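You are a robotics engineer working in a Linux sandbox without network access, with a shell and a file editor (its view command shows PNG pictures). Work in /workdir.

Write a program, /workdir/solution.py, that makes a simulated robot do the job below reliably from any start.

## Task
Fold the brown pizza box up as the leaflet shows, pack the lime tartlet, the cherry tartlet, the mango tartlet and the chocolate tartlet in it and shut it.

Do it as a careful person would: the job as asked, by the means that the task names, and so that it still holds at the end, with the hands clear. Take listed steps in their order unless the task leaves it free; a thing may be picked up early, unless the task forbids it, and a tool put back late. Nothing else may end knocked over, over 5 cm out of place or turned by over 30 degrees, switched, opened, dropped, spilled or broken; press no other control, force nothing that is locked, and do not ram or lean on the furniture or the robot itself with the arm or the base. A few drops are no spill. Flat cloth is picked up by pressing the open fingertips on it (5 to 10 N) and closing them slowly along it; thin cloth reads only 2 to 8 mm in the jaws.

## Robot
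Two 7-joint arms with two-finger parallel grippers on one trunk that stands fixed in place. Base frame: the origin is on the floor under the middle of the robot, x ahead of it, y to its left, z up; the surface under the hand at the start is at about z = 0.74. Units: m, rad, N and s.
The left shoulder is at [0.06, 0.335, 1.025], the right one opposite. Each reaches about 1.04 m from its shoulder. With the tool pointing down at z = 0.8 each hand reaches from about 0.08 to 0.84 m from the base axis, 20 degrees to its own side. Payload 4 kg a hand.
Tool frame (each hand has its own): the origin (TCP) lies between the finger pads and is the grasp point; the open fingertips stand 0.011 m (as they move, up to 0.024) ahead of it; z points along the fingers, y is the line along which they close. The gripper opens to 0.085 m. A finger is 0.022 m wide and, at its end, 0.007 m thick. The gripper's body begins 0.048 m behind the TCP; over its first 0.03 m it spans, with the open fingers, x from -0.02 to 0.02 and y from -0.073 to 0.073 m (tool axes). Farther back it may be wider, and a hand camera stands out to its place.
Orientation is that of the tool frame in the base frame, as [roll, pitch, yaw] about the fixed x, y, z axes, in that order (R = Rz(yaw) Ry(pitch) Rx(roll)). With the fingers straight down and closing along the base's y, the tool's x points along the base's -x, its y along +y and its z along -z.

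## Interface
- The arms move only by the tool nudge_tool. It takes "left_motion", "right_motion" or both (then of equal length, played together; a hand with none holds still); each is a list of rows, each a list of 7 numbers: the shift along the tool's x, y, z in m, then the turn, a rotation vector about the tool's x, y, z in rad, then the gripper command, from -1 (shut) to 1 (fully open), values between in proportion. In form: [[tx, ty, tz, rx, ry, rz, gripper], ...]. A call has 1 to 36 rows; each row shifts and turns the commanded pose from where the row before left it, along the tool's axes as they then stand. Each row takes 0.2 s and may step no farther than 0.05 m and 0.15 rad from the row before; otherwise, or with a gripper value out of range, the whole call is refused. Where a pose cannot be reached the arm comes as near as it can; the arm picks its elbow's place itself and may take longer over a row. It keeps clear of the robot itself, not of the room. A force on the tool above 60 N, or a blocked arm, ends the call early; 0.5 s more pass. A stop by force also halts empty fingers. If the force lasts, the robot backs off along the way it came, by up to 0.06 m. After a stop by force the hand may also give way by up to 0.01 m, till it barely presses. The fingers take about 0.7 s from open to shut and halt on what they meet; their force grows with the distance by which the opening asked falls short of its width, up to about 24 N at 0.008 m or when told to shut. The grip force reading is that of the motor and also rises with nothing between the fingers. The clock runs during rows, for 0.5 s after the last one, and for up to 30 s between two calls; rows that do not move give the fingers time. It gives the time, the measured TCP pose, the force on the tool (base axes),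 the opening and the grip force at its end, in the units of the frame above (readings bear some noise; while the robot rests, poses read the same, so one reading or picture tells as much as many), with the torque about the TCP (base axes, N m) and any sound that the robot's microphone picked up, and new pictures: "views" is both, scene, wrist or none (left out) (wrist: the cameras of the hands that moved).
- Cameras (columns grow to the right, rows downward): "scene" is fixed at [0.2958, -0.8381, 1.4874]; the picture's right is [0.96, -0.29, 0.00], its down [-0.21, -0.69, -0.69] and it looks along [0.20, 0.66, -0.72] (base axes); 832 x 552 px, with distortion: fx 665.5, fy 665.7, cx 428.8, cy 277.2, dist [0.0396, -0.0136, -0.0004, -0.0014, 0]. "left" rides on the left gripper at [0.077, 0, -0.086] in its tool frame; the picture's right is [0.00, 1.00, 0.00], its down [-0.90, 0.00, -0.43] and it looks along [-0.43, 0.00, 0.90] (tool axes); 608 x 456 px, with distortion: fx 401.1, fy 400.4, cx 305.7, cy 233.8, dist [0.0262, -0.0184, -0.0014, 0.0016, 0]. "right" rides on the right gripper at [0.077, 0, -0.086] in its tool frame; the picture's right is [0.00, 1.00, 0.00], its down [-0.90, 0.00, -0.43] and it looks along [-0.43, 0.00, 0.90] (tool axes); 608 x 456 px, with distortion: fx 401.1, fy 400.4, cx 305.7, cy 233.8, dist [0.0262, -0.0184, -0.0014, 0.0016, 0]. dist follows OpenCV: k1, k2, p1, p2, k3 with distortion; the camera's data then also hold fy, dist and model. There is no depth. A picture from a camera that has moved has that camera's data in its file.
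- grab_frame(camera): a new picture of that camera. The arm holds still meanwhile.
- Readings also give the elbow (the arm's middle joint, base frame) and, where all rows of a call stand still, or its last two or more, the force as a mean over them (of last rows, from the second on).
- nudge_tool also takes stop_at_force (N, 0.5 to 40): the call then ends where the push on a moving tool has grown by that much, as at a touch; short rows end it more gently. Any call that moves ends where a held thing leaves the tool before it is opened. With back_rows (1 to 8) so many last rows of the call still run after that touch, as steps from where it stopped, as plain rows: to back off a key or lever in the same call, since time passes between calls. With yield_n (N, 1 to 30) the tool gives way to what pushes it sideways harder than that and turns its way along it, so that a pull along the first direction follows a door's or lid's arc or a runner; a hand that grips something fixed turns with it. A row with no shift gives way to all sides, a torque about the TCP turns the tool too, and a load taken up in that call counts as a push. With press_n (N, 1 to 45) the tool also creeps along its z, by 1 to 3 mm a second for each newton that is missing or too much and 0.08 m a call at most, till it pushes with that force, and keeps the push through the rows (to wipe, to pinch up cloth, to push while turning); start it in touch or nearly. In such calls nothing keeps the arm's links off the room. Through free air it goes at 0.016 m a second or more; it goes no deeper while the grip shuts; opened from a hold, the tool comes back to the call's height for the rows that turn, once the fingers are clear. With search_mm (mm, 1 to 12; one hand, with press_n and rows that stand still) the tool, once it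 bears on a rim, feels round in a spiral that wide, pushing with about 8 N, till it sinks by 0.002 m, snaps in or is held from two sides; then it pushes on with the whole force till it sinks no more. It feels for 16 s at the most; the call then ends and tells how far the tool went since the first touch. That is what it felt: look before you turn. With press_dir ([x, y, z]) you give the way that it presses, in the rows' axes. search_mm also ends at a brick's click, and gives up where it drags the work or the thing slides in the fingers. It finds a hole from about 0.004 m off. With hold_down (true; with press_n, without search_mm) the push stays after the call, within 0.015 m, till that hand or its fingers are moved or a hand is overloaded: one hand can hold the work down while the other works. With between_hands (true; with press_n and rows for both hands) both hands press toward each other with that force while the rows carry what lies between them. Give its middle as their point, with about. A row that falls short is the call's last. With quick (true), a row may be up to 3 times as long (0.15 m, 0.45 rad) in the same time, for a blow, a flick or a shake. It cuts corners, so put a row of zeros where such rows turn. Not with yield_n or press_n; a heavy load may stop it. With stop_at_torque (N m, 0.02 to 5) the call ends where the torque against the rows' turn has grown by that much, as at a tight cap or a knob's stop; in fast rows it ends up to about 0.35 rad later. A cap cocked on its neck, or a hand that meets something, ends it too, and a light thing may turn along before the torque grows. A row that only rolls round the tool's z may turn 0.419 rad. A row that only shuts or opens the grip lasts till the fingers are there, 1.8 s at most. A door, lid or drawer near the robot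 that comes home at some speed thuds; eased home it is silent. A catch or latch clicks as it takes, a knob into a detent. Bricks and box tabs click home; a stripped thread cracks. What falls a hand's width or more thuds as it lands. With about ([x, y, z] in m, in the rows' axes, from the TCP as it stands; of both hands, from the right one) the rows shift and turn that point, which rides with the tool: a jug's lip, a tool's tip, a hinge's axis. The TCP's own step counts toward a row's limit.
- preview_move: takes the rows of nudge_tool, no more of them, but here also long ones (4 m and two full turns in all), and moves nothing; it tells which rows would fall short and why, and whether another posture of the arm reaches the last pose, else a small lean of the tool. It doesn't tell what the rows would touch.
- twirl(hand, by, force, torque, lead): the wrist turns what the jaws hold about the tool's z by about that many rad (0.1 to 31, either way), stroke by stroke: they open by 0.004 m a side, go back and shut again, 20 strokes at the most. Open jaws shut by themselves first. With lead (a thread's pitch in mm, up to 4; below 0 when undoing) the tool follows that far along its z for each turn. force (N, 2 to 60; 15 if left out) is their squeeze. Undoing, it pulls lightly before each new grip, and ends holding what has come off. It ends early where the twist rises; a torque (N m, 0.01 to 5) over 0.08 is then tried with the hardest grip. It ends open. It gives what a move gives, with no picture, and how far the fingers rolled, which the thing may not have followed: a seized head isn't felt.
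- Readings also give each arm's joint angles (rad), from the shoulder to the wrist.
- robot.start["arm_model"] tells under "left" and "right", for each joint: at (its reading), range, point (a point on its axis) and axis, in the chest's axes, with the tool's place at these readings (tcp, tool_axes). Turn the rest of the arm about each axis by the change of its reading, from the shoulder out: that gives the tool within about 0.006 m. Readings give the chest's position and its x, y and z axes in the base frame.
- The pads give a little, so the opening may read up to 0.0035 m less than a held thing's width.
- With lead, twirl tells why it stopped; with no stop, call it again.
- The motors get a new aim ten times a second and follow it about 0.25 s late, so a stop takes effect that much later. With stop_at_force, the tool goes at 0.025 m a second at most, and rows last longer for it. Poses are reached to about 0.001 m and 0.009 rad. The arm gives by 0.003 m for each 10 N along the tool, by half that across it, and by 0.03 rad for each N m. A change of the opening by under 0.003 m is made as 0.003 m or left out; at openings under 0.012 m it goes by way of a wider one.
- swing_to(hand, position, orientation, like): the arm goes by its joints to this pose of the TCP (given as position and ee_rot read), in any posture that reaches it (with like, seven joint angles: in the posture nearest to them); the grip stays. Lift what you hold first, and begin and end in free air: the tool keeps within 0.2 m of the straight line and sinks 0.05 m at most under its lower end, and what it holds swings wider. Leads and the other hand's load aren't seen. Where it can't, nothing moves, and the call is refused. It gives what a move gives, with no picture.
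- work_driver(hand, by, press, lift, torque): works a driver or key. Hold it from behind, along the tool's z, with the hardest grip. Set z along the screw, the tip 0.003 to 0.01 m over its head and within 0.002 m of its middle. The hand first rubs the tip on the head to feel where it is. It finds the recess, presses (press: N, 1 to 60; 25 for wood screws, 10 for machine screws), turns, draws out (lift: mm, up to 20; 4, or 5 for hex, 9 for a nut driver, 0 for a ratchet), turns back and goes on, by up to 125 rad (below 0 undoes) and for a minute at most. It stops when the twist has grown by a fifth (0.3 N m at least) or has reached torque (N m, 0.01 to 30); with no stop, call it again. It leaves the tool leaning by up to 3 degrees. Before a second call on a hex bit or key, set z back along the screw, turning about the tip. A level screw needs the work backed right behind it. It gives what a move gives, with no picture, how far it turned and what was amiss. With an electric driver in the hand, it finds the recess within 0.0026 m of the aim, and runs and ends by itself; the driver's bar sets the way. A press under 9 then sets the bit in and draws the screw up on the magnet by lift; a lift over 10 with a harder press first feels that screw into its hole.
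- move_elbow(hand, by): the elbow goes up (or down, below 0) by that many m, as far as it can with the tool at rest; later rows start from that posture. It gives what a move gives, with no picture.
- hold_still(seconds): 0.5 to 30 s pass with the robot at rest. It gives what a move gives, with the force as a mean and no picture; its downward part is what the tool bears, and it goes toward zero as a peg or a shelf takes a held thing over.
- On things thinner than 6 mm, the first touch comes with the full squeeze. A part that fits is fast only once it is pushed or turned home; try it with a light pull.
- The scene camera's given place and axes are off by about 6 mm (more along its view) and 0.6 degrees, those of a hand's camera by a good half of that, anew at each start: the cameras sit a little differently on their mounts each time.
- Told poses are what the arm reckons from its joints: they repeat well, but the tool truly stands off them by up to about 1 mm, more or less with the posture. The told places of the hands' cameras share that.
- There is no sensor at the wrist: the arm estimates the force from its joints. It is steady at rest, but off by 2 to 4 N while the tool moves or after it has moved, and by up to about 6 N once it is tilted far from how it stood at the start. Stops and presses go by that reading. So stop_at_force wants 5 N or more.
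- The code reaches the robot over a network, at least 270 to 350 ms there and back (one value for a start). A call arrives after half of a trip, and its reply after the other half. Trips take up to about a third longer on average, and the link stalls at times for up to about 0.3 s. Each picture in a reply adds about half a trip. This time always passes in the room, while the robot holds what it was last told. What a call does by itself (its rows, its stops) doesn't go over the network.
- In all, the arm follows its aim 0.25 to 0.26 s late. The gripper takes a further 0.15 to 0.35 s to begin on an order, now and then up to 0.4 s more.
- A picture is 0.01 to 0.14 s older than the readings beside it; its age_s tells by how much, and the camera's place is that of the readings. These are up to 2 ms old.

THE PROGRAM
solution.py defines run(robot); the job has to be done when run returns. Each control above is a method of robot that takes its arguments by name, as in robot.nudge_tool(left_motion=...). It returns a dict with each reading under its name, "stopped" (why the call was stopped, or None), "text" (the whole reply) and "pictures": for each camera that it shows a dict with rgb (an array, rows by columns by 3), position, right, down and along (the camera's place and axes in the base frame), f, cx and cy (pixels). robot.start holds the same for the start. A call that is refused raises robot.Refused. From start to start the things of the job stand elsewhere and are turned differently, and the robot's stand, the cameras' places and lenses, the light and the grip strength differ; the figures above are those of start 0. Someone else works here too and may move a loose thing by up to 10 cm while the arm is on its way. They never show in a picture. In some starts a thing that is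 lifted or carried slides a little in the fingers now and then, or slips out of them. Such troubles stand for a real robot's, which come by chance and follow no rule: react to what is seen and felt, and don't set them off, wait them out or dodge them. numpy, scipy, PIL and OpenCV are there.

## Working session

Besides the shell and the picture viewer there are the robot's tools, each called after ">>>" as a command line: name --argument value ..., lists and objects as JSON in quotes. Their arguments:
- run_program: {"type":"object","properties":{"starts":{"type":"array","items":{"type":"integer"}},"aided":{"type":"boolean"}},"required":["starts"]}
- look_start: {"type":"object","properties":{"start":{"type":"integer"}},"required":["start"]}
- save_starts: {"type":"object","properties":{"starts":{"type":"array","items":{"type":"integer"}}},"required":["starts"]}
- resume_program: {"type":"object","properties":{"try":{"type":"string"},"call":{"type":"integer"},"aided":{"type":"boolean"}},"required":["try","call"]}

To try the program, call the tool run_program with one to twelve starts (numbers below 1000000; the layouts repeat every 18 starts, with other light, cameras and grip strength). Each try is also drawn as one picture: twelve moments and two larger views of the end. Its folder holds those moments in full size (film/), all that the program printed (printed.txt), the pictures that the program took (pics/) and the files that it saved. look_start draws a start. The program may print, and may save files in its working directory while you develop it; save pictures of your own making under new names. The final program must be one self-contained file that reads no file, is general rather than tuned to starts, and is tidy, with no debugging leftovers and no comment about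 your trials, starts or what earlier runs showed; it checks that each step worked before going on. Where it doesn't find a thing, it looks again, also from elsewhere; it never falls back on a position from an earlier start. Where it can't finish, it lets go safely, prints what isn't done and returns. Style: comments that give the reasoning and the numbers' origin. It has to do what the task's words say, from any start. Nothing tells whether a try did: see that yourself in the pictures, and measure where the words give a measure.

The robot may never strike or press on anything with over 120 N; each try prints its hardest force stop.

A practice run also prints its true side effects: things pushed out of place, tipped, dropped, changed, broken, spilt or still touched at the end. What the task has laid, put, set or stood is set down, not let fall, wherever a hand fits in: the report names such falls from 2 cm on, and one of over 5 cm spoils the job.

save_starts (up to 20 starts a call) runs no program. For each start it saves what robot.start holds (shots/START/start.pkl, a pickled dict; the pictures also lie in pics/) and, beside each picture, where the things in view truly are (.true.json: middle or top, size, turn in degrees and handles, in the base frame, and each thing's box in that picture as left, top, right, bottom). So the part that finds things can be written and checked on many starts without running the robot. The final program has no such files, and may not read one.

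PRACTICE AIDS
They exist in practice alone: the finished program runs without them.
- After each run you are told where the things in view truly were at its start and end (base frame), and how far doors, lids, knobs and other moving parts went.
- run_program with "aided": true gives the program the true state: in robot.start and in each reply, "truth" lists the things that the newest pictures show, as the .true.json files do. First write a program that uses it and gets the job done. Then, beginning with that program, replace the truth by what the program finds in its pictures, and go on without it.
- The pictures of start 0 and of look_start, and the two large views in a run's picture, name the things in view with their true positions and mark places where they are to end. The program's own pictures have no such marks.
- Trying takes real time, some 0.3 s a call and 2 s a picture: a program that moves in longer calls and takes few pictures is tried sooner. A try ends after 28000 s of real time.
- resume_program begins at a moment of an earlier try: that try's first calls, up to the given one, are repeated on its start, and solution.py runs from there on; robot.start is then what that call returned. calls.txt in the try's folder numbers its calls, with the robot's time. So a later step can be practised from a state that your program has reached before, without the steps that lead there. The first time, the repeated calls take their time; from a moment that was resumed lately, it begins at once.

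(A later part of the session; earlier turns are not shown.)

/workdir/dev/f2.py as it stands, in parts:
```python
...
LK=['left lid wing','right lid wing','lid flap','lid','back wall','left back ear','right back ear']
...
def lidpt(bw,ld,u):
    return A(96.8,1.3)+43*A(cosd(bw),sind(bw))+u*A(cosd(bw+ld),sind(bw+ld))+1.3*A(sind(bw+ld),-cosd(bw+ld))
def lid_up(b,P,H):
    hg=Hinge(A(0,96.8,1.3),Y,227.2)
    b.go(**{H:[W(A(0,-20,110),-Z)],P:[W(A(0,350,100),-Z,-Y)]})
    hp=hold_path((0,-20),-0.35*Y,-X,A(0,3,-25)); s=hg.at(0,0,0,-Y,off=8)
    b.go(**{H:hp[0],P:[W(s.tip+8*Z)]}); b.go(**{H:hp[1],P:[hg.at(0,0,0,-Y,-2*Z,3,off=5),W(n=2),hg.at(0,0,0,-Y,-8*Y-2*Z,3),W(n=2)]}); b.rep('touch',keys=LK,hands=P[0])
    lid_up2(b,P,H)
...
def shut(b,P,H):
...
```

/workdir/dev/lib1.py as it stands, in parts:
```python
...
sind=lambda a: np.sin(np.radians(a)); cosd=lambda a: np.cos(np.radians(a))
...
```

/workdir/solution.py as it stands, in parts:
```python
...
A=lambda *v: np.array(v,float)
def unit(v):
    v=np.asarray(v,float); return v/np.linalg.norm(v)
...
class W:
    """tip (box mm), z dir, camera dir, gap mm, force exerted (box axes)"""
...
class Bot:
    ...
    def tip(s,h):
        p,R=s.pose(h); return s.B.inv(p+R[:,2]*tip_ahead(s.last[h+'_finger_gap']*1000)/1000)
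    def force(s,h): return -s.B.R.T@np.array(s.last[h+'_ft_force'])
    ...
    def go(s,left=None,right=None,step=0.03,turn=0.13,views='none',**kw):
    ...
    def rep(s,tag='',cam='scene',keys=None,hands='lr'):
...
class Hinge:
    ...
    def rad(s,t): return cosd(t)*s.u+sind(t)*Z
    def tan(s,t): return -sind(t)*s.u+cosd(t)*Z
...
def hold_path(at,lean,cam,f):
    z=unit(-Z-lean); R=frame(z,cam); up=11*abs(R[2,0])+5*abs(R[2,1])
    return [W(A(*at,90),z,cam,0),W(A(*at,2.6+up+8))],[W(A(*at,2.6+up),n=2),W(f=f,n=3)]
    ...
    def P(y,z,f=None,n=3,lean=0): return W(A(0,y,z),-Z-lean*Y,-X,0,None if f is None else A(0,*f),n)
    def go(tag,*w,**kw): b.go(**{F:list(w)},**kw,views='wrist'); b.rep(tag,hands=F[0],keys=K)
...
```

```bash
cd /workdir; ls; ls dev; cat dev/b.sh; cat dev/lib1.py
```

```text
dev
pics
runs
shots
solution.py
start0
arms.py
b.sh
cam.py
e1.py
e10.py
e11.py
e12.py
e13.py
e14.py
e15.py
e16.py
e17.py
e18.py
e19.py
e2.py
e20.py
e21.py
e22.py
e23.py
e24.py
e25.py
e3.py
e4.py
e5.py
e6.py
e7.py
e8.py
e9.py
f1.py
f2.py
fitc.py
fitc2.py
kin.py
lay.py
lib0.py
lib1.py
mont.py
tips.py
#!/bin/bash
cd /workdir; cat dev/lib1.py dev/arms.py dev/f1.py dev/f2.py dev/$1.py > solution.py
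if [ -n "$2" ]; then python3 - $2 $3 >> solution.py <<'P'
import sys,json
d='runs/'+sys.argv[1]; t=[float(l.split()[1]) for l in open(d+'/calls.txt') if l.split()[0]==sys.argv[2]][0]
s=[x for x in map(json.loads,open(d+'/state.jsonl')) if x['t']<=t+0.3][-1]; s['call']=int(sys.argv[2]); print('STATE='+repr(s))
P
fi
import numpy as np, cv2, json
from scipy.spatial.transform import Rotation as Rot
np.set_printoptions(precision=1, suppress=True, linewidth=160)
STATE=None
A=lambda *v: np.array(v,float)
def unit(v):
    v=np.asarray(v,float); return v/np.linalg.norm(v)
def frame(z, x):
    z=unit(z); x=np.asarray(x,float); x=unit(x-z*(x@z))
    return np.column_stack([x,np.cross(z,x),z])
def rot(axis,deg): return Rot.from_rotvec(unit(axis)*np.radians(deg)).as_matrix()
sind=lambda a: np.sin(np.radians(a)); cosd=lambda a: np.cos(np.radians(a))
X,Y,Z=np.eye(3)
DOWN=frame(-Z,-X); Z0=0.74
def tip_ahead(gap): return np.interp(gap,[0,12,25,40,55.6,71,85],[23.8,24.4,23.8,22.3,19.8,15.8,10.7])
def rodr(a,t):
    K=np.array([[0,-a[2],a[1]],[a[2],0,-a[0]],[-a[1],a[0],0]]); return np.eye(3)+np.sin(t)*K+(1-np.cos(t))*K@K
class Arm:
    def __init__(s,start,h):
        m=start['arm_model'][h]; s.at=np.array(m['at']); s.lim=np.array(m['range'])
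        C=np.array(start['chest position']); s.pt=np.array(m['point'])+C; s.ax=np.array(m['axis']); s.ax/=np.linalg.norm(s.ax,axis=1)[:,None]
        s.tcp=np.array(m['tcp'])+C; s.R0=Rot.from_matrix(np.array(m['tool_axes']).T).as_matrix()
    def fk(s,q):
        R=np.eye(3); t=np.zeros(3); P=[];AX=[]
        for p,a,d in zip(s.pt,s.ax,q-s.at):
            P.append(R@p+t); AX.append(R@a); Q=rodr(a,d); t=t+R@(p-Q@p); R=R@Q
        return R@s.tcp+t,R@s.R0,np.array(P),np.array(AX)
    def give(s,q,F,at=0.024):
        c,R,P,AX=s.fk(np.array(q)); J=np.vstack([np.cross(AX,c-P).T,AX.T]); z=R[:,2]; M=np.cross(z*at,F)
        e=J@(np.array([1,1,1,1,2,2,2])*1e-3*(J.T@np.r_[F,M]))
        return e[:3]+0.00015*(F+z*(z@F)), e[3:]+0.015*M
class Quit(Exception): pass
class W:
    """tip (box mm), z dir, camera dir, gap mm, force exerted (box axes)"""
    def __init__(s,tip=None,z=None,x=None,gap=None,f=None,n=None): s.tip,s.z,s.x,s.gap,s.f,s.n=tip,z,x,gap,f,n
class Bot:
    def __init__(s,robot,B=None):
        s.r=robot; s.last=robot.start; s.cmd={}; s.g={}; s.w={}; s.calls=0
        s.arm={h:Arm(robot.start,h) for h in ('left','right')} if 'arm_model' in robot.start else {h:Arm(ARMS,h) for h in ('left','right')}
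        s.B=B
        for h in ('left','right'):
            s.cmd[h]=s.pose(h); s.g[h]=s.last[h+'_finger_gap']*1000
            if s.g[h]<2: s.g[h]=0
        if STATE:
            s.calls=STATE['call']; s.g=STATE['g']; s.B=Box({'box':STATE['box']})
            s.cmd={h:(np.array(p),np.array(R)) for h,(p,R) in STATE['cmd'].items()}
    def save(s):
        open('state.jsonl','a').write(json.dumps({'t':s.last['time_s'],'g':{h:float(v) for h,v in s.g.items()},'box':s.B.T,'cmd':{h:[p.tolist(),R.tolist()] for h,(p,R) in s.cmd.items()},'q':{h:list(s.last[h+'_joint angles']) for h in s.cmd}})+'\n')
    def pose(s,h):
        return np.array(s.last[h+'_position']), Rot.from_euler('xyz',s.last[h+'_ee_rot']).as_matrix()
    def tip(s,h):
        p,R=s.pose(h); return s.B.inv(p+R[:,2]*tip_ahead(s.last[h+'_finger_gap']*1000)/1000)
    def force(s,h): return -s.B.R.T@np.array(s.last[h+'_ft_force'])
    def path(s,h,wps,step,turn):
        p,R=s.cmd[h]; g=s.g[h]; out=[]; B=s.B
        tip,Q0,f=s.w.get(h) or (B.inv(p+R[:,2]*tip_ahead(g)/1000),B.R.T@R,None)
        for w in wps:
            if w.gap is not None: g=w.gap
            if w.tip is not None: tip=np.asarray(w.tip,float); f=None
            if w.z is not None or w.x is not None: Q0=frame(w.z if w.z is not None else Q0[:,2],w.x if w.x is not None else Q0[:,0])
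            if w.f is not None: f=w.f
            Q=B.R@Q0; q=B(*tip)-Q[:,2]*tip_ahead(g)/1000
            if f is not None:
                dp,dr=s.arm[h].give(s.last[h+'_joint angles'],B.R@np.asarray(f,float)); q=q+dp; Q=Rot.from_rotvec(dr).as_matrix()@Q
            rv=Rot.from_matrix(R.T@Q).as_rotvec()
            n=max(w.n or 1,int(np.ceil(max(np.linalg.norm(q-p)/step,np.linalg.norm(rv)/turn))))
            for i in range(1,n+1): out.append((p+(q-p)*i/n,R@Rot.from_rotvec(rv*i/n).as_matrix(),g))
            p,R=q,Q
        s.w[h]=(tip,Q0,f)
        return out
    def go(s,left=None,right=None,step=0.03,turn=0.13,views='none',**kw):
        P={h:s.path(h,w,step,turn) for h,w in (('left',left),('right',right)) if w is not None}
        n=max(len(v) for v in P.values())
        for h in P: P[h]+= [P[h][-1]]*(n-len(P[h]))
        for a in range(0,n,36):
            args={}
            for h in P:
                p,R=s.cmd[h]; rows=[]
                for q,Q,g in P[h][a:a+36]:
                    rows.append([*map(float,R.T@(q-p)),*map(float,Rot.from_matrix(R.T@Q).as_rotvec()),float(np.clip(g/42.5-1,-1,1))]); p,R=q,Q
                args[h+'_motion']=rows; s.cmd[h]=(p,R); s.g[h]=g
            if a+36>=n and views!='none': args['views']=views
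            s.last=s.r.nudge_tool(**args,**kw); s.calls+=1
            for ln in s.last['text'].split('\n'):
                if any(k in ln for k in('out of reach','sound','heard','clear of','click','itself')):
                    print('  !!',ln[:200])
                    for h in P:
                        if ln.startswith(h+' hand out'): raise Quit
            if s.last['stopped'] or kw.get('press_n'):
                if s.last['stopped']: print('  STOP',s.last['stopped'][:70])
                for h in P: s.cmd[h]=s.pose(h); s.w.pop(h,None)
            s.save()
            if s.last['stopped']:
                if 'passed its limit' in s.last['stopped']: s.rep('limit'); raise Quit
                break
        return s.last
    def look(s,cam='scene'):
        s.calls+=1; r=s.r.grab_frame(camera=cam); s.T=truth(r); return r
    def rep(s,tag='',cam='scene',keys=None,hands='lr'):
        o=f'[{s.calls}] {tag}'
        for h in ('left','right'):
            if h[0] in hands: o+=f" |{h[0]} {s.tip(h)} F{s.force(h)}"
        if cam:
            s.look(cam); T=s.T
            o+=' '+' '.join(f"{''.join(x[0] for x in k.split()) if ' ' in k else k}={v['now']}" for k,v in T.items() if 'now' in v and (abs(v['now'])>1.5 if keys is None else k in keys))
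            if 'box' in T: o+=f" box{s.B.inv(T['box']['centre'])[:2]} {T['box']['yaw']}"
        print(o)
def truth(res):
    t=res.get('truth') or []
    if isinstance(t,dict): t=t.get('things',t)
    return {x['name'].replace('brown pizza box','').strip() or 'box':x for x in t}
class Box:
    def __init__(s,T):
        s.T={k:T['box'][k] for k in('centre','yaw')}; s.c=np.array(T['box']['centre']); s.c[2]=Z0; s.R=rot(Z,T['box']['yaw'])
    def __call__(s,x,y,z): return s.c+s.R@np.array([x,y,z])/1000
    def inv(s,p): return s.R.T@(np.asarray(p)-s.c)*1000
def run(robot):
    try: main(robot)
    except Quit: print('quit')
```

```bash
cd /workdir; cat dev/f1.py; cat dev/f2.py; cat dev/e25.py
```

```text
class Hinge:
    def __init__(s,H,u,L): s.H=np.asarray(H,float); s.u=np.asarray(u,float); s.L=L
    def rad(s,t): return cosd(t)*s.u+sind(t)*Z
    def tan(s,t): return -sind(t)*s.u+cosd(t)*Z
    def at(s,t,lam,d,cam,f=None,n=None,off=0):
        z=-Z*cosd(lam)-s.u*sind(lam); nn=-s.u*cosd(lam)+Z*sind(lam)
        C=s.H+s.L*s.rad(t)-1.3*s.tan(t)+off*s.u
        E=C+d*z if t+lam<90 else C-d*s.rad(t)
        return W(E-11*nn,z,cam,0,f,n)
def hold_path(at,lean,cam,f):
    z=unit(-Z-lean); R=frame(z,cam); up=11*abs(R[2,0])+5*abs(R[2,1])
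    return [W(A(*at,90),z,cam,0),W(A(*at,2.6+up+8))],[W(A(*at,2.6+up),n=2),W(f=f,n=3)]
def clear(b,*hands,z=100):
    b.go(**{h:[W(A(*b.tip(h)[:2],b.tip(h)[2]+3),n=2),W(A(*b.tip(h)[:2],z))] for h in hands})
def lift(b,p,h,hg,cam,hold,N=21,Ty=6,rises=(3,25)):
    u=hg.u; deg=lambda mm: np.degrees(np.arcsin(mm/hg.L))
    def f(t): return -N*np.interp(t,[15,35],[1,0.8])*hg.rad(t)+Ty*min(1,0.13+0.095*t)*hg.tan(t)
    s=hg.at(0,0,0,cam,off=7)
    b.go(**{h:hold[0],p:[W(s.tip+90*Z,s.z,cam,0),W(s.tip+8*Z)]})
    b.go(**{h:hold[1],p:[hg.at(0,0,0,cam,-4*Z,3,off=5)]})
    for rise in rises:
        b.go(**{p:[hg.at(0,0,0,cam,-4*Z,2,off=3),W(n=2),hg.at(0,0,0,cam,-4*Z),W(f=-N*u-3*Z,n=3),W(n=2)]})
        d=(b.tip(p)-hg.at(0,0,0,cam).tip)@u; hg.H=hg.H+d*u; print('  edge',round(d,1),b.force(p))
        ts=deg(np.r_[0,0,np.arange(1,min(rise,6),1.0),np.arange(6,rise,2.0),rise])
        b.go(**{p:[hg.at(0,0,0,cam,-N*u-3*Z,2)]+[hg.at(t,0,0,cam,f(t)) for t in ts]}); print('  up',b.tip(p),b.force(p))
        t=0.35*ts[-1]
        b.go(**{p:[hg.at(x,0,0,cam,-0.7*N*hg.rad(x)) for x in np.linspace(ts[-1],t,5)[1:]]+[hg.at(t,0,0,cam,None,3,off=4)]})
def crease(b,p,hg,cam,top,ears=0.6,lam=12,Ty=6,t0=12,N=13,dwell=8,back=None):
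    L=lambda t: np.interp(t,[50,top],[0,lam]); d0=hg.L*sind(t0)-1.5; D=lambda t: np.interp(t,[t0,50,70],[d0,12,9])
    def f(t):
        T=Ty*min(1,0.2+(t-t0)/25); n=min(N,1.1*Ty/max(sind(t),0.01))
        return -n*hg.u+Z*(T-n*sind(t))/cosd(t) if t<40 else (-hg.u*Ty/sind(t) if t<90 else (T+ears*max(0,t-131))*hg.tan(t))
    b.go(**{p:[hg.at(t0,0,d0,cam,None,2,off=4),W(n=2),hg.at(t0,0,d0,cam,f(t0),3)]+[hg.at(t,L(t),D(t),cam,f(t)) for t in [*np.arange(t0,45,3),*np.arange(48,top-3,6),top-3,top-3,top-3]]})
    if not dwell: return
    aim=top-3
    for k in range(3):
        e=b.tip(p)+11*(-hg.u*cosd(lam)+Z*sind(lam))-hg.H; now=np.degrees(np.arctan2(e[2],e@hg.u)+1.3/np.hypot(e[2],e@hg.u)); print('  now',round(now,1))
        if now>top-1: break
        aim+=top-now; b.go(**{p:[hg.at(aim,lam,9,cam,f(top),2),W(n=2)]})
    b.r.hold_still(seconds=dwell); b.calls+=1; b.rep('top',hands=p[0])
    b.go(**{p:[hg.at(t,L(t),9,cam,Ty*hg.tan(t)*max(0,(t/top-0.6)/0.4)) for t in np.arange(top,0.6*top-15,-8)]})
def ear(b,p,sx,sy,top,side=86):
    # ear frame: hinge foot H, e = along the straight ear, n = inward normal of the side
    H=A(sx*(91.4+22*cosd(side)),sy*93.3,0); e=sy*Y; n=-sx*X
    def at(t,r,z=14):
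        d=cosd(t)*e+sind(t)*n; m=-sind(t)*e+cosd(t)*n
        corner=A(11*np.sign(m[0]),9*np.sign(m[1]),0)
        soft=A(11*np.clip(m[0]*4,-1,1),9*np.clip(m[1]*4,-1,1),0)
        return W(H+r*d-1.3*m-soft+z*Z,-Z,-X,0)
    s=at(-42,36)
    b.go(**{p:[W(s.tip+70*Z,-Z,-X,0),s]+[at(t,36) for t in [*np.arange(-30,top,10),top]]})
    b.r.hold_still(seconds=4); b.calls+=1; 
    w=[at(t,36) for t in np.arange(top,0.6*top-20,-12)]
    b.go(**{p:w+[W(w[-1].tip+70*Z)]})
def tray(b,F,L):
    for s,p,h in ((-1,F,L),(1,F,L)):
        hg=Hinge(A(s*91.4,0,1.3),s*X,43.3)
        if s>0: b.go(**{h:[W(A(40,170,100),-Z)]}); b.go(**{p:[W(A(-90,-60,100),-Z),W(A(150,-60,100)),W(A(153,0,90))]})
        lift(b,p,h,hg,-X,hold_path((-s*40,0),-s*(0.42 if s>0 else 0.15)*X,-X,A(s*8,0,-36)))
        crease(b,p,hg,-X,142); clear(b,p,h); b.rep('side',hands='')
    for sy,p,h,at in ((-1,F,L,(0,130)),(1,L,F,(0,-120))):
        hp=hold_path(at,-sy*0.3*Y,-X,-15*Z)
        b.go(**{h:hp[0]+hp[1],p:[W(A(0,sy*130,100),-Z,-X)]})
        for sx in (-1,1): ear(b,p,sx,sy,146)
        clear(b,h); b.rep('ears',hands='')

def front_up(b,F,L):
    hg=Hinge(A(0,-96.6,1.3),-Y,91.4)
    b.go(**{L:[W(A(0,60,100),-Z)],F:[W(A(0,-195,100),-Z,Y)]})
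    lift(b,F,L,hg,Y,hold_path((0,40),0.4*Y,-X,A(0,-4,-36)),N=12,Ty=3,rises=(3,40))
    crease(b,F,hg,Y,100,lam=0,Ty=3,t0=8,N=8,dwell=0); b.rep('up')
def front_release(b,F):
    hg=Hinge(A(0,-96.6,1.3),-Y,91.4)
    w=[hg.at(t,0,9,Y) for t in range(92,35,-8)]
    b.go(**{F:w+[W(w[-1].tip+A(0,-20,50)),W(x=-X)]}); b.rep('rest')
def front_over(b,F,L):
    K=['inner wall','wall top','front wall','left side','left front ear','right front ear']
    def P(y,z,f=None,n=3,lean=0): return W(A(0,y,z),-Z-lean*Y,-X,0,None if f is None else A(0,*f),n)
    def go(tag,*w,**kw): b.go(**{F:list(w)},**kw,views='wrist'); b.rep(tag,hands=F[0],keys=K)
    b.go(**{F:[W(gap=0,n=4)],L:[W(f=A(0,3,-38),n=3)]})
    go('a',P(-180,60),P(-145,66),P(-115,72),P(-92,73,(4,-2)),P(-72,70,(4,-4)),P(-61,62,(2,-5)),P(-56,55,(1,-6)))
    go('b',P(-64,50,(-1,-7)),P(-74,47,(-2,-7)))
    go('c',P(-58,45,(2,-7),5))
    go('d',P(-54.5,37,(-2,-7)),P(-58,27,(-4,-5)),P(-61,13,(-6,-3),lean=0.05))
    go('e',P(-69,9,(-11,2),lean=0.1),P(-77.5,9,(-14,5),4,lean=0.1),**{L:[W(f=A(0,9,-38),n=6)]})
    go('f',P(-77.5,9,(-20,7),4,lean=0.1),**{L:[W(f=A(0,13,-38),n=4)]})
    go('g',P(-77.5,6,(-12,-20),5,lean=0.1),**{L:[W(f=A(0,6,-38),n=5)]})
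    go('h',P(-77.5,5,(-12,-35),4,lean=0.1))
    go('off',P(-76,9),P(-60,14),P(-55,70),**{L:[W(f=A(0,0,-25),n=3)]})
def wings(b,P,H,y=243,top=156):
    for s in (-1,1):
        hg=Hinge(A(s*87,y,1.3),s*X,35.5)
        if s>0: b.go(**{H:[W(A(40,y-170,110),-Z)]}); b.go(**{P:[W(A(-90,y+60,100),-Z),W(A(140,y+60,100)),W(A(143,y,90))]})
        lift(b,P,H,hg,-X,hold_path((-s*40,y),-s*(0.42 if s>0 else 0.15)*X,-X,A(s*8,0,-36)),rises=(3,20))
        crease(b,P,hg,-X,top,ears=0); clear(b,P,H); b.rep('wing',hands='',keys=LK)
LK=['left lid wing','right lid wing','lid flap','lid','back wall','left back ear','right back ear']
def flap(b,P,H,top=118):
    hg=Hinge(A(0,322.7,1.3),Y,35)
    b.go(**{H:[W(A(0,165,100),-Z)],P:[W(A(100,375,100),-Z),W(A(0,375,100),-Z,-Y)]})
    lift(b,P,H,hg,-Y,hold_path((0,175),-0.4*Y,-X,A(0,8,-36)),rises=(3,20))
    crease(b,P,hg,-Y,top,ears=0); clear(b,P,H); b.rep('flap',hands='',keys=LK)
def recrease(b,p,hg,cam,t0,top,lam=12,Ty=5,dwell=8):
    L=lambda t: np.interp(t,[50,top],[0,lam]); s=hg.at(t0,0,9,cam,off=5)
    b.go(**{p:[W(s.tip+60*Z,s.z,cam,0),s]+[hg.at(t,L(t),9,cam,Ty*hg.tan(t)*min(1,(t-t0)/40)) for t in [*np.arange(t0,top,6),top,top,top]]})
    b.r.hold_still(seconds=dwell); b.calls+=1
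    b.go(**{p:[hg.at(t,L(t),9,cam,Ty*hg.tan(t)*max(0,(t/top-0.6)/0.4)) for t in np.arange(top,0.6*top-15,-8)]})
def lidpt(bw,ld,u):
    return A(96.8,1.3)+43*A(cosd(bw),sind(bw))+u*A(cosd(bw+ld),sind(bw+ld))+1.3*A(sind(bw+ld),-cosd(bw+ld))
def lid_up(b,P,H):
    hg=Hinge(A(0,96.8,1.3),Y,227.2)
    b.go(**{H:[W(A(0,-20,110),-Z)],P:[W(A(0,350,100),-Z,-Y)]})
    hp=hold_path((0,-20),-0.35*Y,-X,A(0,3,-25)); s=hg.at(0,0,0,-Y,off=8)
    b.go(**{H:hp[0],P:[W(s.tip+8*Z)]}); b.go(**{H:hp[1],P:[hg.at(0,0,0,-Y,-2*Z,3,off=5),W(n=2),hg.at(0,0,0,-Y,-8*Y-2*Z,3),W(n=2)]}); b.rep('touch',keys=LK,hands=P[0])
    lid_up2(b,P,H)
def lid_up2(b,P,H):
    def at(ph,d,f=None):
        bw=min(0.62*ph,90) if ph>30 else 0.5*ph+0.12*ph*ph/30; c=lidpt(bw,ph-bw,184.2 if ph<90 else 184-d)
        n=A(0,-sind(ph),cosd(ph)); r=A(0,cosd(ph),sind(ph))
        return W(A(0,c[0]+11,c[1]-(d if ph<90 else 0)),-Z,-Y,0,1.2*n-np.interp(ph,[20,45],[10,0])*unit(r+Y) if f is None else f)
    b.go(**{P:[at(t,0) for t in (0,0,.3,.6,1,2,3,5,7,10,13,16,20,24,28,32,36)]+[at(t,(t-36)*0.7) for t in (40,45,50,55,60,65)]+[at(t,20) for t in range(70,90,6)]}); b.rep('88',keys=LK,hands=P[0])
    b.go(**{P:[at(t,20) for t in range(94,131,6)]}); b.rep('130',keys=LK,hands=P[0])
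    b.r.hold_still(seconds=6); b.calls+=1
    b.go(**{P:[at(t,20,0*Z) for t in range(124,50,-8)]}); b.rep('back',keys=LK,hands=P[0])
    t=b.tip(P); b.go(**{P:[W(t+A(0,25,0)),W(t+A(0,25,90))]}); b.rep('rest',keys=LK,hands='')
def shut(b,P,H):
    def at(ph,u,f=None,n=None):
        bw=min(90,53+(ph-75)*37/50); c=lidpt(bw,ph-bw,u)
        return W(A(0,c[0]+np.interp(ph,[110,140],[12,7]),c[1]-np.interp(ph,[110,140],[3,-2.4])),-Z-0.36*Y,-X,0,220/u*A(0,-sind(ph)-0.3,cosd(ph)) if f is None else A(0,*f),n)
    z=-Z+0.47*Y
    b.go(**{H:[W(b.tip(H)+A(0,0,4),n=3),W(A(0,-40,100)),W(A(0,-99.5,80),z,-X,0),W(A(0,-99.5,45.5),n=4),W(f=A(0,2,-14),n=3)]})
    s=at(62,165)
    b.go(**{P:[W(s.tip+A(0,15,90),-Z,-X),W(s.tip+A(0,15,60),s.z),s]+[at(t,np.interp(t,[110,140],[165,105])) for t in range(70,121,5)]}); b.rep('120',keys=LK)
    b.go(**{P:[at(t,np.interp(t,[110,140],[165,105])) for t in range(125,151,5)]}); b.rep('150',keys=LK,hands=P[0])
    b.go(**{P:[at(t,105,n=2) for t in (155,160,164,167,170,173,176)]}); b.rep('176',keys=LK,hands=P[0])
    b.go(**{P:[at(180,105,(-1,-4),3),W(n=3)]}); b.rep('180',keys=LK,hands=P[0])
    b.r.hold_still(seconds=8); b.calls+=1
    b.go(**{P:[at(t,105,(0,0),2) for t in (178,175,170,165,160,150,140,130)]}); b.rep('off',keys=LK,hands=P[0])
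def main(robot):
    b=Bot(robot); P='left'; H='right'
    lid_up2(b,P,H); shut(b,P,H)
```

```bash
cd /workdir; python3 - <<'P'
s=open('dev/f2.py').read()
a=s.index('def lid_up(b'); e=s.index('def shut(')
new='''def lid_up(b,P,H):
    hg=Hinge(A(0,139.8,1.3),Y,184.2)
    b.go(**{H:[W(A(0,-60,110),-Z)],P:[W(A(0,350,100),-Z,-Y)]})
    hp=hold_path((0,-55),-0.45*Y,-X,A(0,4,-25)); s=hg.at(0,0,0,-Y,off=8)
    b.go(**{H:hp[0],P:[W(s.tip+8*Z)]}); b.go(**{H:hp[1],P:[hg.at(0,0,0,-Y,-2*Z,3,off=5),W(n=2),hg.at(0,0,0,-Y,-9*Y-2*Z,3),W(n=2)]})
    d=(b.tip(P)-hg.at(0,0,0,-Y).tip)[1]; hg.H=hg.H+d*Y; print('edge',d,b.force(P))
    def at(t,d): return hg.at(t,0,d,-Y,1.2*hg.tan(t)-np.interp(t,[20,45],[10,0])*unit(hg.rad(t)+Y))
    b.go(**{P:[at(t,0) for t in (0,0,.3,.6,1,2,3,5,7,10,13,16,20,24,28,32)]+[at(t,(t-32)*0.6) for t in (36,40,45,50,55,60,65)]}); b.rep('65',keys=LK,hands=P[0])
    def pt(y,z): return W(A(0,y,z),-Z,-Y,0,-1.5*Y)
    b.go(**{P:[pt(170,168),pt(120,175)]},step=0.02); b.rep('a',keys=LK,hands=P[0])
    b.go(**{P:[pt(70,168),pt(20,150)]},step=0.02); b.rep('b',keys=LK,hands=P[0])
    b.r.hold_still(seconds=6); b.calls+=1
    b.go(**{P:[pt(70,168),pt(120,175),pt(200,175)]},step=0.02)
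    b.go(**{P:[pt(210,260)]}); b.rep('rest',keys=LK,hands='')
'''
open('dev/f2.py','w').write(s[:a]+new+s[e:])
P
cat > dev/e26.py <<'E'
def main(robot):
    b=Bot(robot); P='left'; H='right'
    lid_up(b,P,H); shut(b,P,H)
E
dev/b.sh e26 048 130; tail -c 600 solution.py; ls runs | tail -3
```

```text
65,105])) for t in range(70,121,5)]}); b.rep('120',keys=LK)
    b.go(**{P:[at(t,np.interp(t,[110,140],[165,105])) for t in range(125,151,5)]}); b.rep('150',keys=LK,hands=P[0])
    b.go(**{P:[at(t,105,n=2) for t in (155,160,164,167,170,173,176)]}); b.rep('176',keys=LK,hands=P[0])
    b.go(**{P:[at(180,105,(-1,-4),3),W(n=3)]}); b.rep('180',keys=LK,hands=P[0])
    b.r.hold_still(seconds=8); b.calls+=1
    b.go(**{P:[at(t,105,(0,0),2) for t in (178,175,170,165,160,150,140,130)]}); b.rep('off',keys=LK,hands=P[0])
def main(robot):
    b=Bot(robot); P='left'; H='right'
    lid_up(b,P,H); shut(b,P,H)
047_start1
048_start1
049_start1Traceback (most recent call last):
  File "<stdin>", line 2, in <module>
FileNotFoundError: [Errno 2] No such file or directory: 'runs/048/calls.txt'
```

>>> resume_program --try "048" --call 130 --aided true

```text
refused: try: one of 038_start1, 039_start1, 040_start1, 041_start1, 042_start1, 043_start1, 044_start1, 045_start1, 046_start1, 047_start1, 048_start1, 049_start1
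```

```bash
cd /workdir; dev/b.sh e26 048_start1 130; tail -c 200 solution.py
```

```text
8807773], [0.0, 0.3713906763541037, -0.9284766908852594]]]}, 'q': {'left': [0.202, 0.473, 0.035, 1.904, -0.12, 0.754, 1.372], 'right': [0.052, 0.934, -0.956, 1.51, 0.557, 0.815, 2.229]}, 'call': 130}
```

>>> resume_program --try "048_start1" --call 130 --aided true

```text
start 1: the program ran to its end; ended at 461 s after 25 calls; force stops 0; side effects: none; picture: runs/050_start1/film.png
truly, at the start (base frame, m): brown pizza box middle [0.507, -0.097, 0.741], turned 6.0 degrees; lime tartlet middle [0.431, 0.328, 0.755], turned 153.0 degrees; brown pizza box inside top [0.507, -0.095, 0.743], turned 6.0 degrees; cherry tartlet middle [0.34, -0.35, 0.755], turned 63.0 degrees; mango tartlet middle [0.617, 0.35, 0.755], turned -73.0 degrees; chocolate tartlet middle [0.653, -0.421, 0.755], turned 80.0 degrees; brown pizza box front wall middle [0.52, -0.215, 0.741], turned to -0.0 degrees (shut 90.0, open 0.0); brown pizza box wall top middle [0.522, -0.239, 0.741], turned to 0.0 degrees (shut 90.0, open 0.0); brown pizza box inner wall middle [0.525, -0.264, 0.741], turned to 0.0 degrees (shut 90.0, open 0.0); brown pizza box left front ear middle [0.407, -0.228, 0.741], turned to -0.0 degrees (shut 90.0, open 0.0); brown pizza box right front ear middle [0.632, -0.205, 0.741], turned to -0.0 degrees (shut 90.0, open 0.0); brown pizza box left side middle [0.395, -0.109, 0.741], turned to 0.0 degrees (shut 90.0, open 0.0); brown pizza box right side middle [0.62, -0.085, 0.741], turned to 0.0 degrees (shut 90.0, open 0.0); brown pizza box lid middle [0.483, 0.133, 0.741], turned to 0.0 degrees (shut 90.0, open 0.0); brown pizza box left lid wing middle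 [0.38, 0.125, 0.741], turned to 0.0 degrees (shut 90.0, open 0.0); brown pizza box lid flap middle [0.472, 0.241, 0.741], turned to 0.0 degrees (shut 90.0, open 0.0)
truly, at the end (base frame, m): brown pizza box middle [0.504, -0.1, 0.742], turned 6.0 degrees; lime tartlet middle [0.431, 0.328, 0.755], turned 153.0 degrees; brown pizza box inside top [0.504, -0.099, 0.743], turned 6.0 degrees; cherry tartlet middle [0.34, -0.35, 0.755], turned 63.0 degrees; mango tartlet middle [0.617, 0.35, 0.755], turned -73.0 degrees; chocolate tartlet middle [0.653, -0.421, 0.755], turned 80.0 degrees; brown pizza box wall top middle [0.514, -0.193, 0.784], turned to 93.1 degrees (shut 90.0, open 0.0); brown pizza box front wall middle [0.515, -0.197, 0.763], turned to 89.3 degrees (shut 90.0, open 0.0); brown pizza box inner wall middle [0.514, -0.189, 0.763], turned to 86.0 degrees (shut 90.0, open 0.0); brown pizza box lid middle [0.484, 0.078, 0.824], turned to 64.4 degrees (shut 90.0, open 0.0); brown pizza box right back ear middle [0.561, -0.003, 0.763], turned to 96.8 degrees (shut 90.0, open 0.0); brown pizza box left side middle [0.413, -0.11, 0.763], turned to 89.8 degrees (shut 90.0, open 0.0); brown pizza box left back ear middle [0.427, -0.018, 0.763], turned to 97.1 degrees (shut 90.0, open 0.0); brown pizza box right side middle [0.595, -0.09, 0.763], turned to 89.8 degrees (shut 90.0, open 0.0); brown pizza box right lid wing middle [0.571, 0.074, 0.834], turned to 94.5 degrees (shut 90.0, open 0.0); brown pizza box left lid wing middle [0.4, 0.055, 0.834], turned to 93.7 degrees (shut 90.0, open 0.0)
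truly, parts that move: brown pizza box front wall turns from 90 (shut) to 0 (open) degrees: -0 at the start, -0 to 90.7 on the way, 89.3 at the end; brown pizza box wall top turns from 90 (shut) to 0 (open) degrees: 0 at the start, 0 to 94 on the way, 93.1 at the end; brown pizza box inner wall turns from 90 (shut) to 0 (open) degrees: 0 at the start, 0 to 98.1 on the way, 86 at the end; brown pizza box left front ear turns from 90 (shut) to 0 (open) degrees: -0 at the start, -0 to -0 on the way, -0 at the end; brown pizza box right front ear turns from 90 (shut) to 0 (open) degrees: -0 at the start, -0 to -0 on the way, -0 at the end; brown pizza box left side turns from 90 (shut) to 0 (open) degrees: 0 at the start, 0 to 89.8 on the way, 89.8 at the end; brown pizza box right side turns from 90 (shut) to 0 (open) degrees: 0 at the start, 0 to 89.8 on the way, 89.8 at the end; brown pizza box lid turns from 90 (shut) to 0 (open) degrees: 0 at the start, 0 to 122.1 on the way, 64.4 at the end
edge -0.7669971015300234 [-0.2 -5.4 -1.5]
[134] 65 |l [ -1.6 235.7 161.6] F[  7.3 -13.7 -24.3] lf=93.2 lid=62.4 llw=93.6 rlw=94.5 lbe=82.9 bw=-0.3 box[-0.1 -0.2] 6.0
[136] a |l [ -1.9 117.7 180.6] F[ 3.1  2.3 -6.7] lf=93.2 lid=100.4 llw=93.6 rlw=94.5 lbe=82.9 bw=-0.1 box[-0.1 -0.2] 6.0
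[138] b |l [ -0.6  19.2 150.1] F[ 0.7 -0.3 -0.7] lf=93.2 lid=121.7 rlw=101.4 llw=101.0 lbe=162.7 bw=6.8 box[-0.1 -0.2] 6.0
[142] rest lf=93.5 lbe=97.1 bw=-0.0 lid=65.9 rlw=94.5 llw=93.7 box[-0.1 -0.2] 6.0
[145] 120 |l [ -0.1  37.7 169.6] F[-1.1  2.   2.4] |r [  -2.9 -100.5   39.4] F[-0.8  0.1 -0.2] lf=93.5 lid=64.4 rlw=94.5 llw=93.7 lbe=97.1 bw=-0.0 box[-0.8  2.9] 6.0
[147] 150 |l [-0.5 14.2 99.2] F[-1.8  2.   2.5] lbe=97.1 bw=-0.0 lid=64.4 rlw=94.5 llw=93.7 lf=93.5 box[-0.8  2.9] 6.0
[149] 176 |l [-1.1  0.8 53.8] F[ 0.9 -1.2  0.9] lbe=97.1 bw=-0.0 lid=64.4 rlw=94.5 llw=93.7 lf=93.5 box[-0.8  2.9] 6.0
[151] 180 |l [-1.5  0.7 45.4] F[-1.4  0.6  2.6] lbe=97.1 bw=-0.0 lid=64.4 rlw=94.5 llw=93.7 lf=93.5 box[-0.8  2.9] 6.0
[154] off |l [ -0.6  40.4 126.5] F[0.5 0.6 2.1] lid=64.4 lbe=97.1 rlw=94.5 llw=93.7 lf=93.5 bw=-0.0 box[-0.8  2.9] 6.0
```

```bash
cd /workdir; python3 - <<'P'
s=open('dev/f2.py').read()
a=s.index('def lid_up(b'); e=s.index('def shut(')
new='''def lid_up(b,P,H):
    hg=Hinge(A(0,139.8,1.3),Y,184.2)
    b.go(**{H:[W(A(0,-60,110),-Z)],P:[W(A(0,350,100),-Z,-Y)]})
    hp=hold_path((0,-55),-0.45*Y,-X,A(0,4,-25)); s=hg.at(0,0,0,-Y,off=8)
    b.go(**{H:hp[0],P:[W(s.tip+8*Z)]}); b.go(**{H:hp[1],P:[hg.at(0,0,0,-Y,-2*Z,3,off=5),W(n=2),hg.at(0,0,0,-Y,-9*Y-2*Z,3),W(n=2)]})
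    d=(b.tip(P)-hg.at(0,0,0,-Y).tip)[1]; hg.H=hg.H+d*Y; print('edge',d,b.force(P))
    def at(t): return hg.at(t,0,0,-Y,1.2*hg.tan(t)-10*unit(hg.rad(t)+Y))
    ts=(0,0,.3,.6,1,2,3,5,7,10,13,16,20,24,28,32,36,40,44)
    b.go(**{P:[at(t) for t in ts]}); b.rep('44',keys=LK,hands=P[0])
    b.r.hold_still(seconds=4); b.calls+=1
    b.go(**{P:[at(t) for t in (40,36,32,28,24)]+[hg.at(22,0,0,-Y,None,3,off=10)]}); b.rep('rest',keys=LK,hands=P[0])
    lid_up2(b,P,H)
def lid_up2(b,P,H):
    def at(bw,ld,d,lam=45,off=0):
        z=A(0,-sind(lam),-cosd(lam)); nn=A(0,-cosd(lam),sind(lam))
        c=A(0,*lidpt(bw,ld,184.2))+d*z if bw+ld+lam<90 else A(0,*lidpt(bw,ld,184.2-d))
        return W(c-11*nn+off*Y,z,-Y,0,1.5*A(0,-sind(bw+ld),cosd(bw+ld)))
    b.go(**{P:[at(0,16,20,off=30),at(0,16,20),at(0,22,20),at(5,25,20),at(10,27,20),at(15,30,22),at(22,30,30),at(30,30,45)]},step=0.02); b.rep('60',keys=LK,hands=P[0])
    b.go(**{P:[at(t,30,np.interp(t,[30,70],[45,110]),np.interp(t,[40,90],[45,20])) for t in range(36,91,6)]+[at(90,38,110,20)]},step=0.02); b.rep('128',keys=LK,hands=P[0])
    b.r.hold_still(seconds=6); b.calls+=1
    b.go(**{P:[at(t,np.interp(t,[40,90],[10,30]),110,np.interp(t,[40,90],[45,20])) for t in range(90,40,-8)]},step=0.02)
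    t=b.tip(P); b.go(**{P:[W(t+A(0,70,40)),W(t+A(0,90,150))]}); b.rep('rest',keys=LK,hands='')
'''
open('dev/f2.py','w').write(s[:a]+new+s[e:])
P
dev/b.sh e26 048_start1 130
```

```text
(no output)
```

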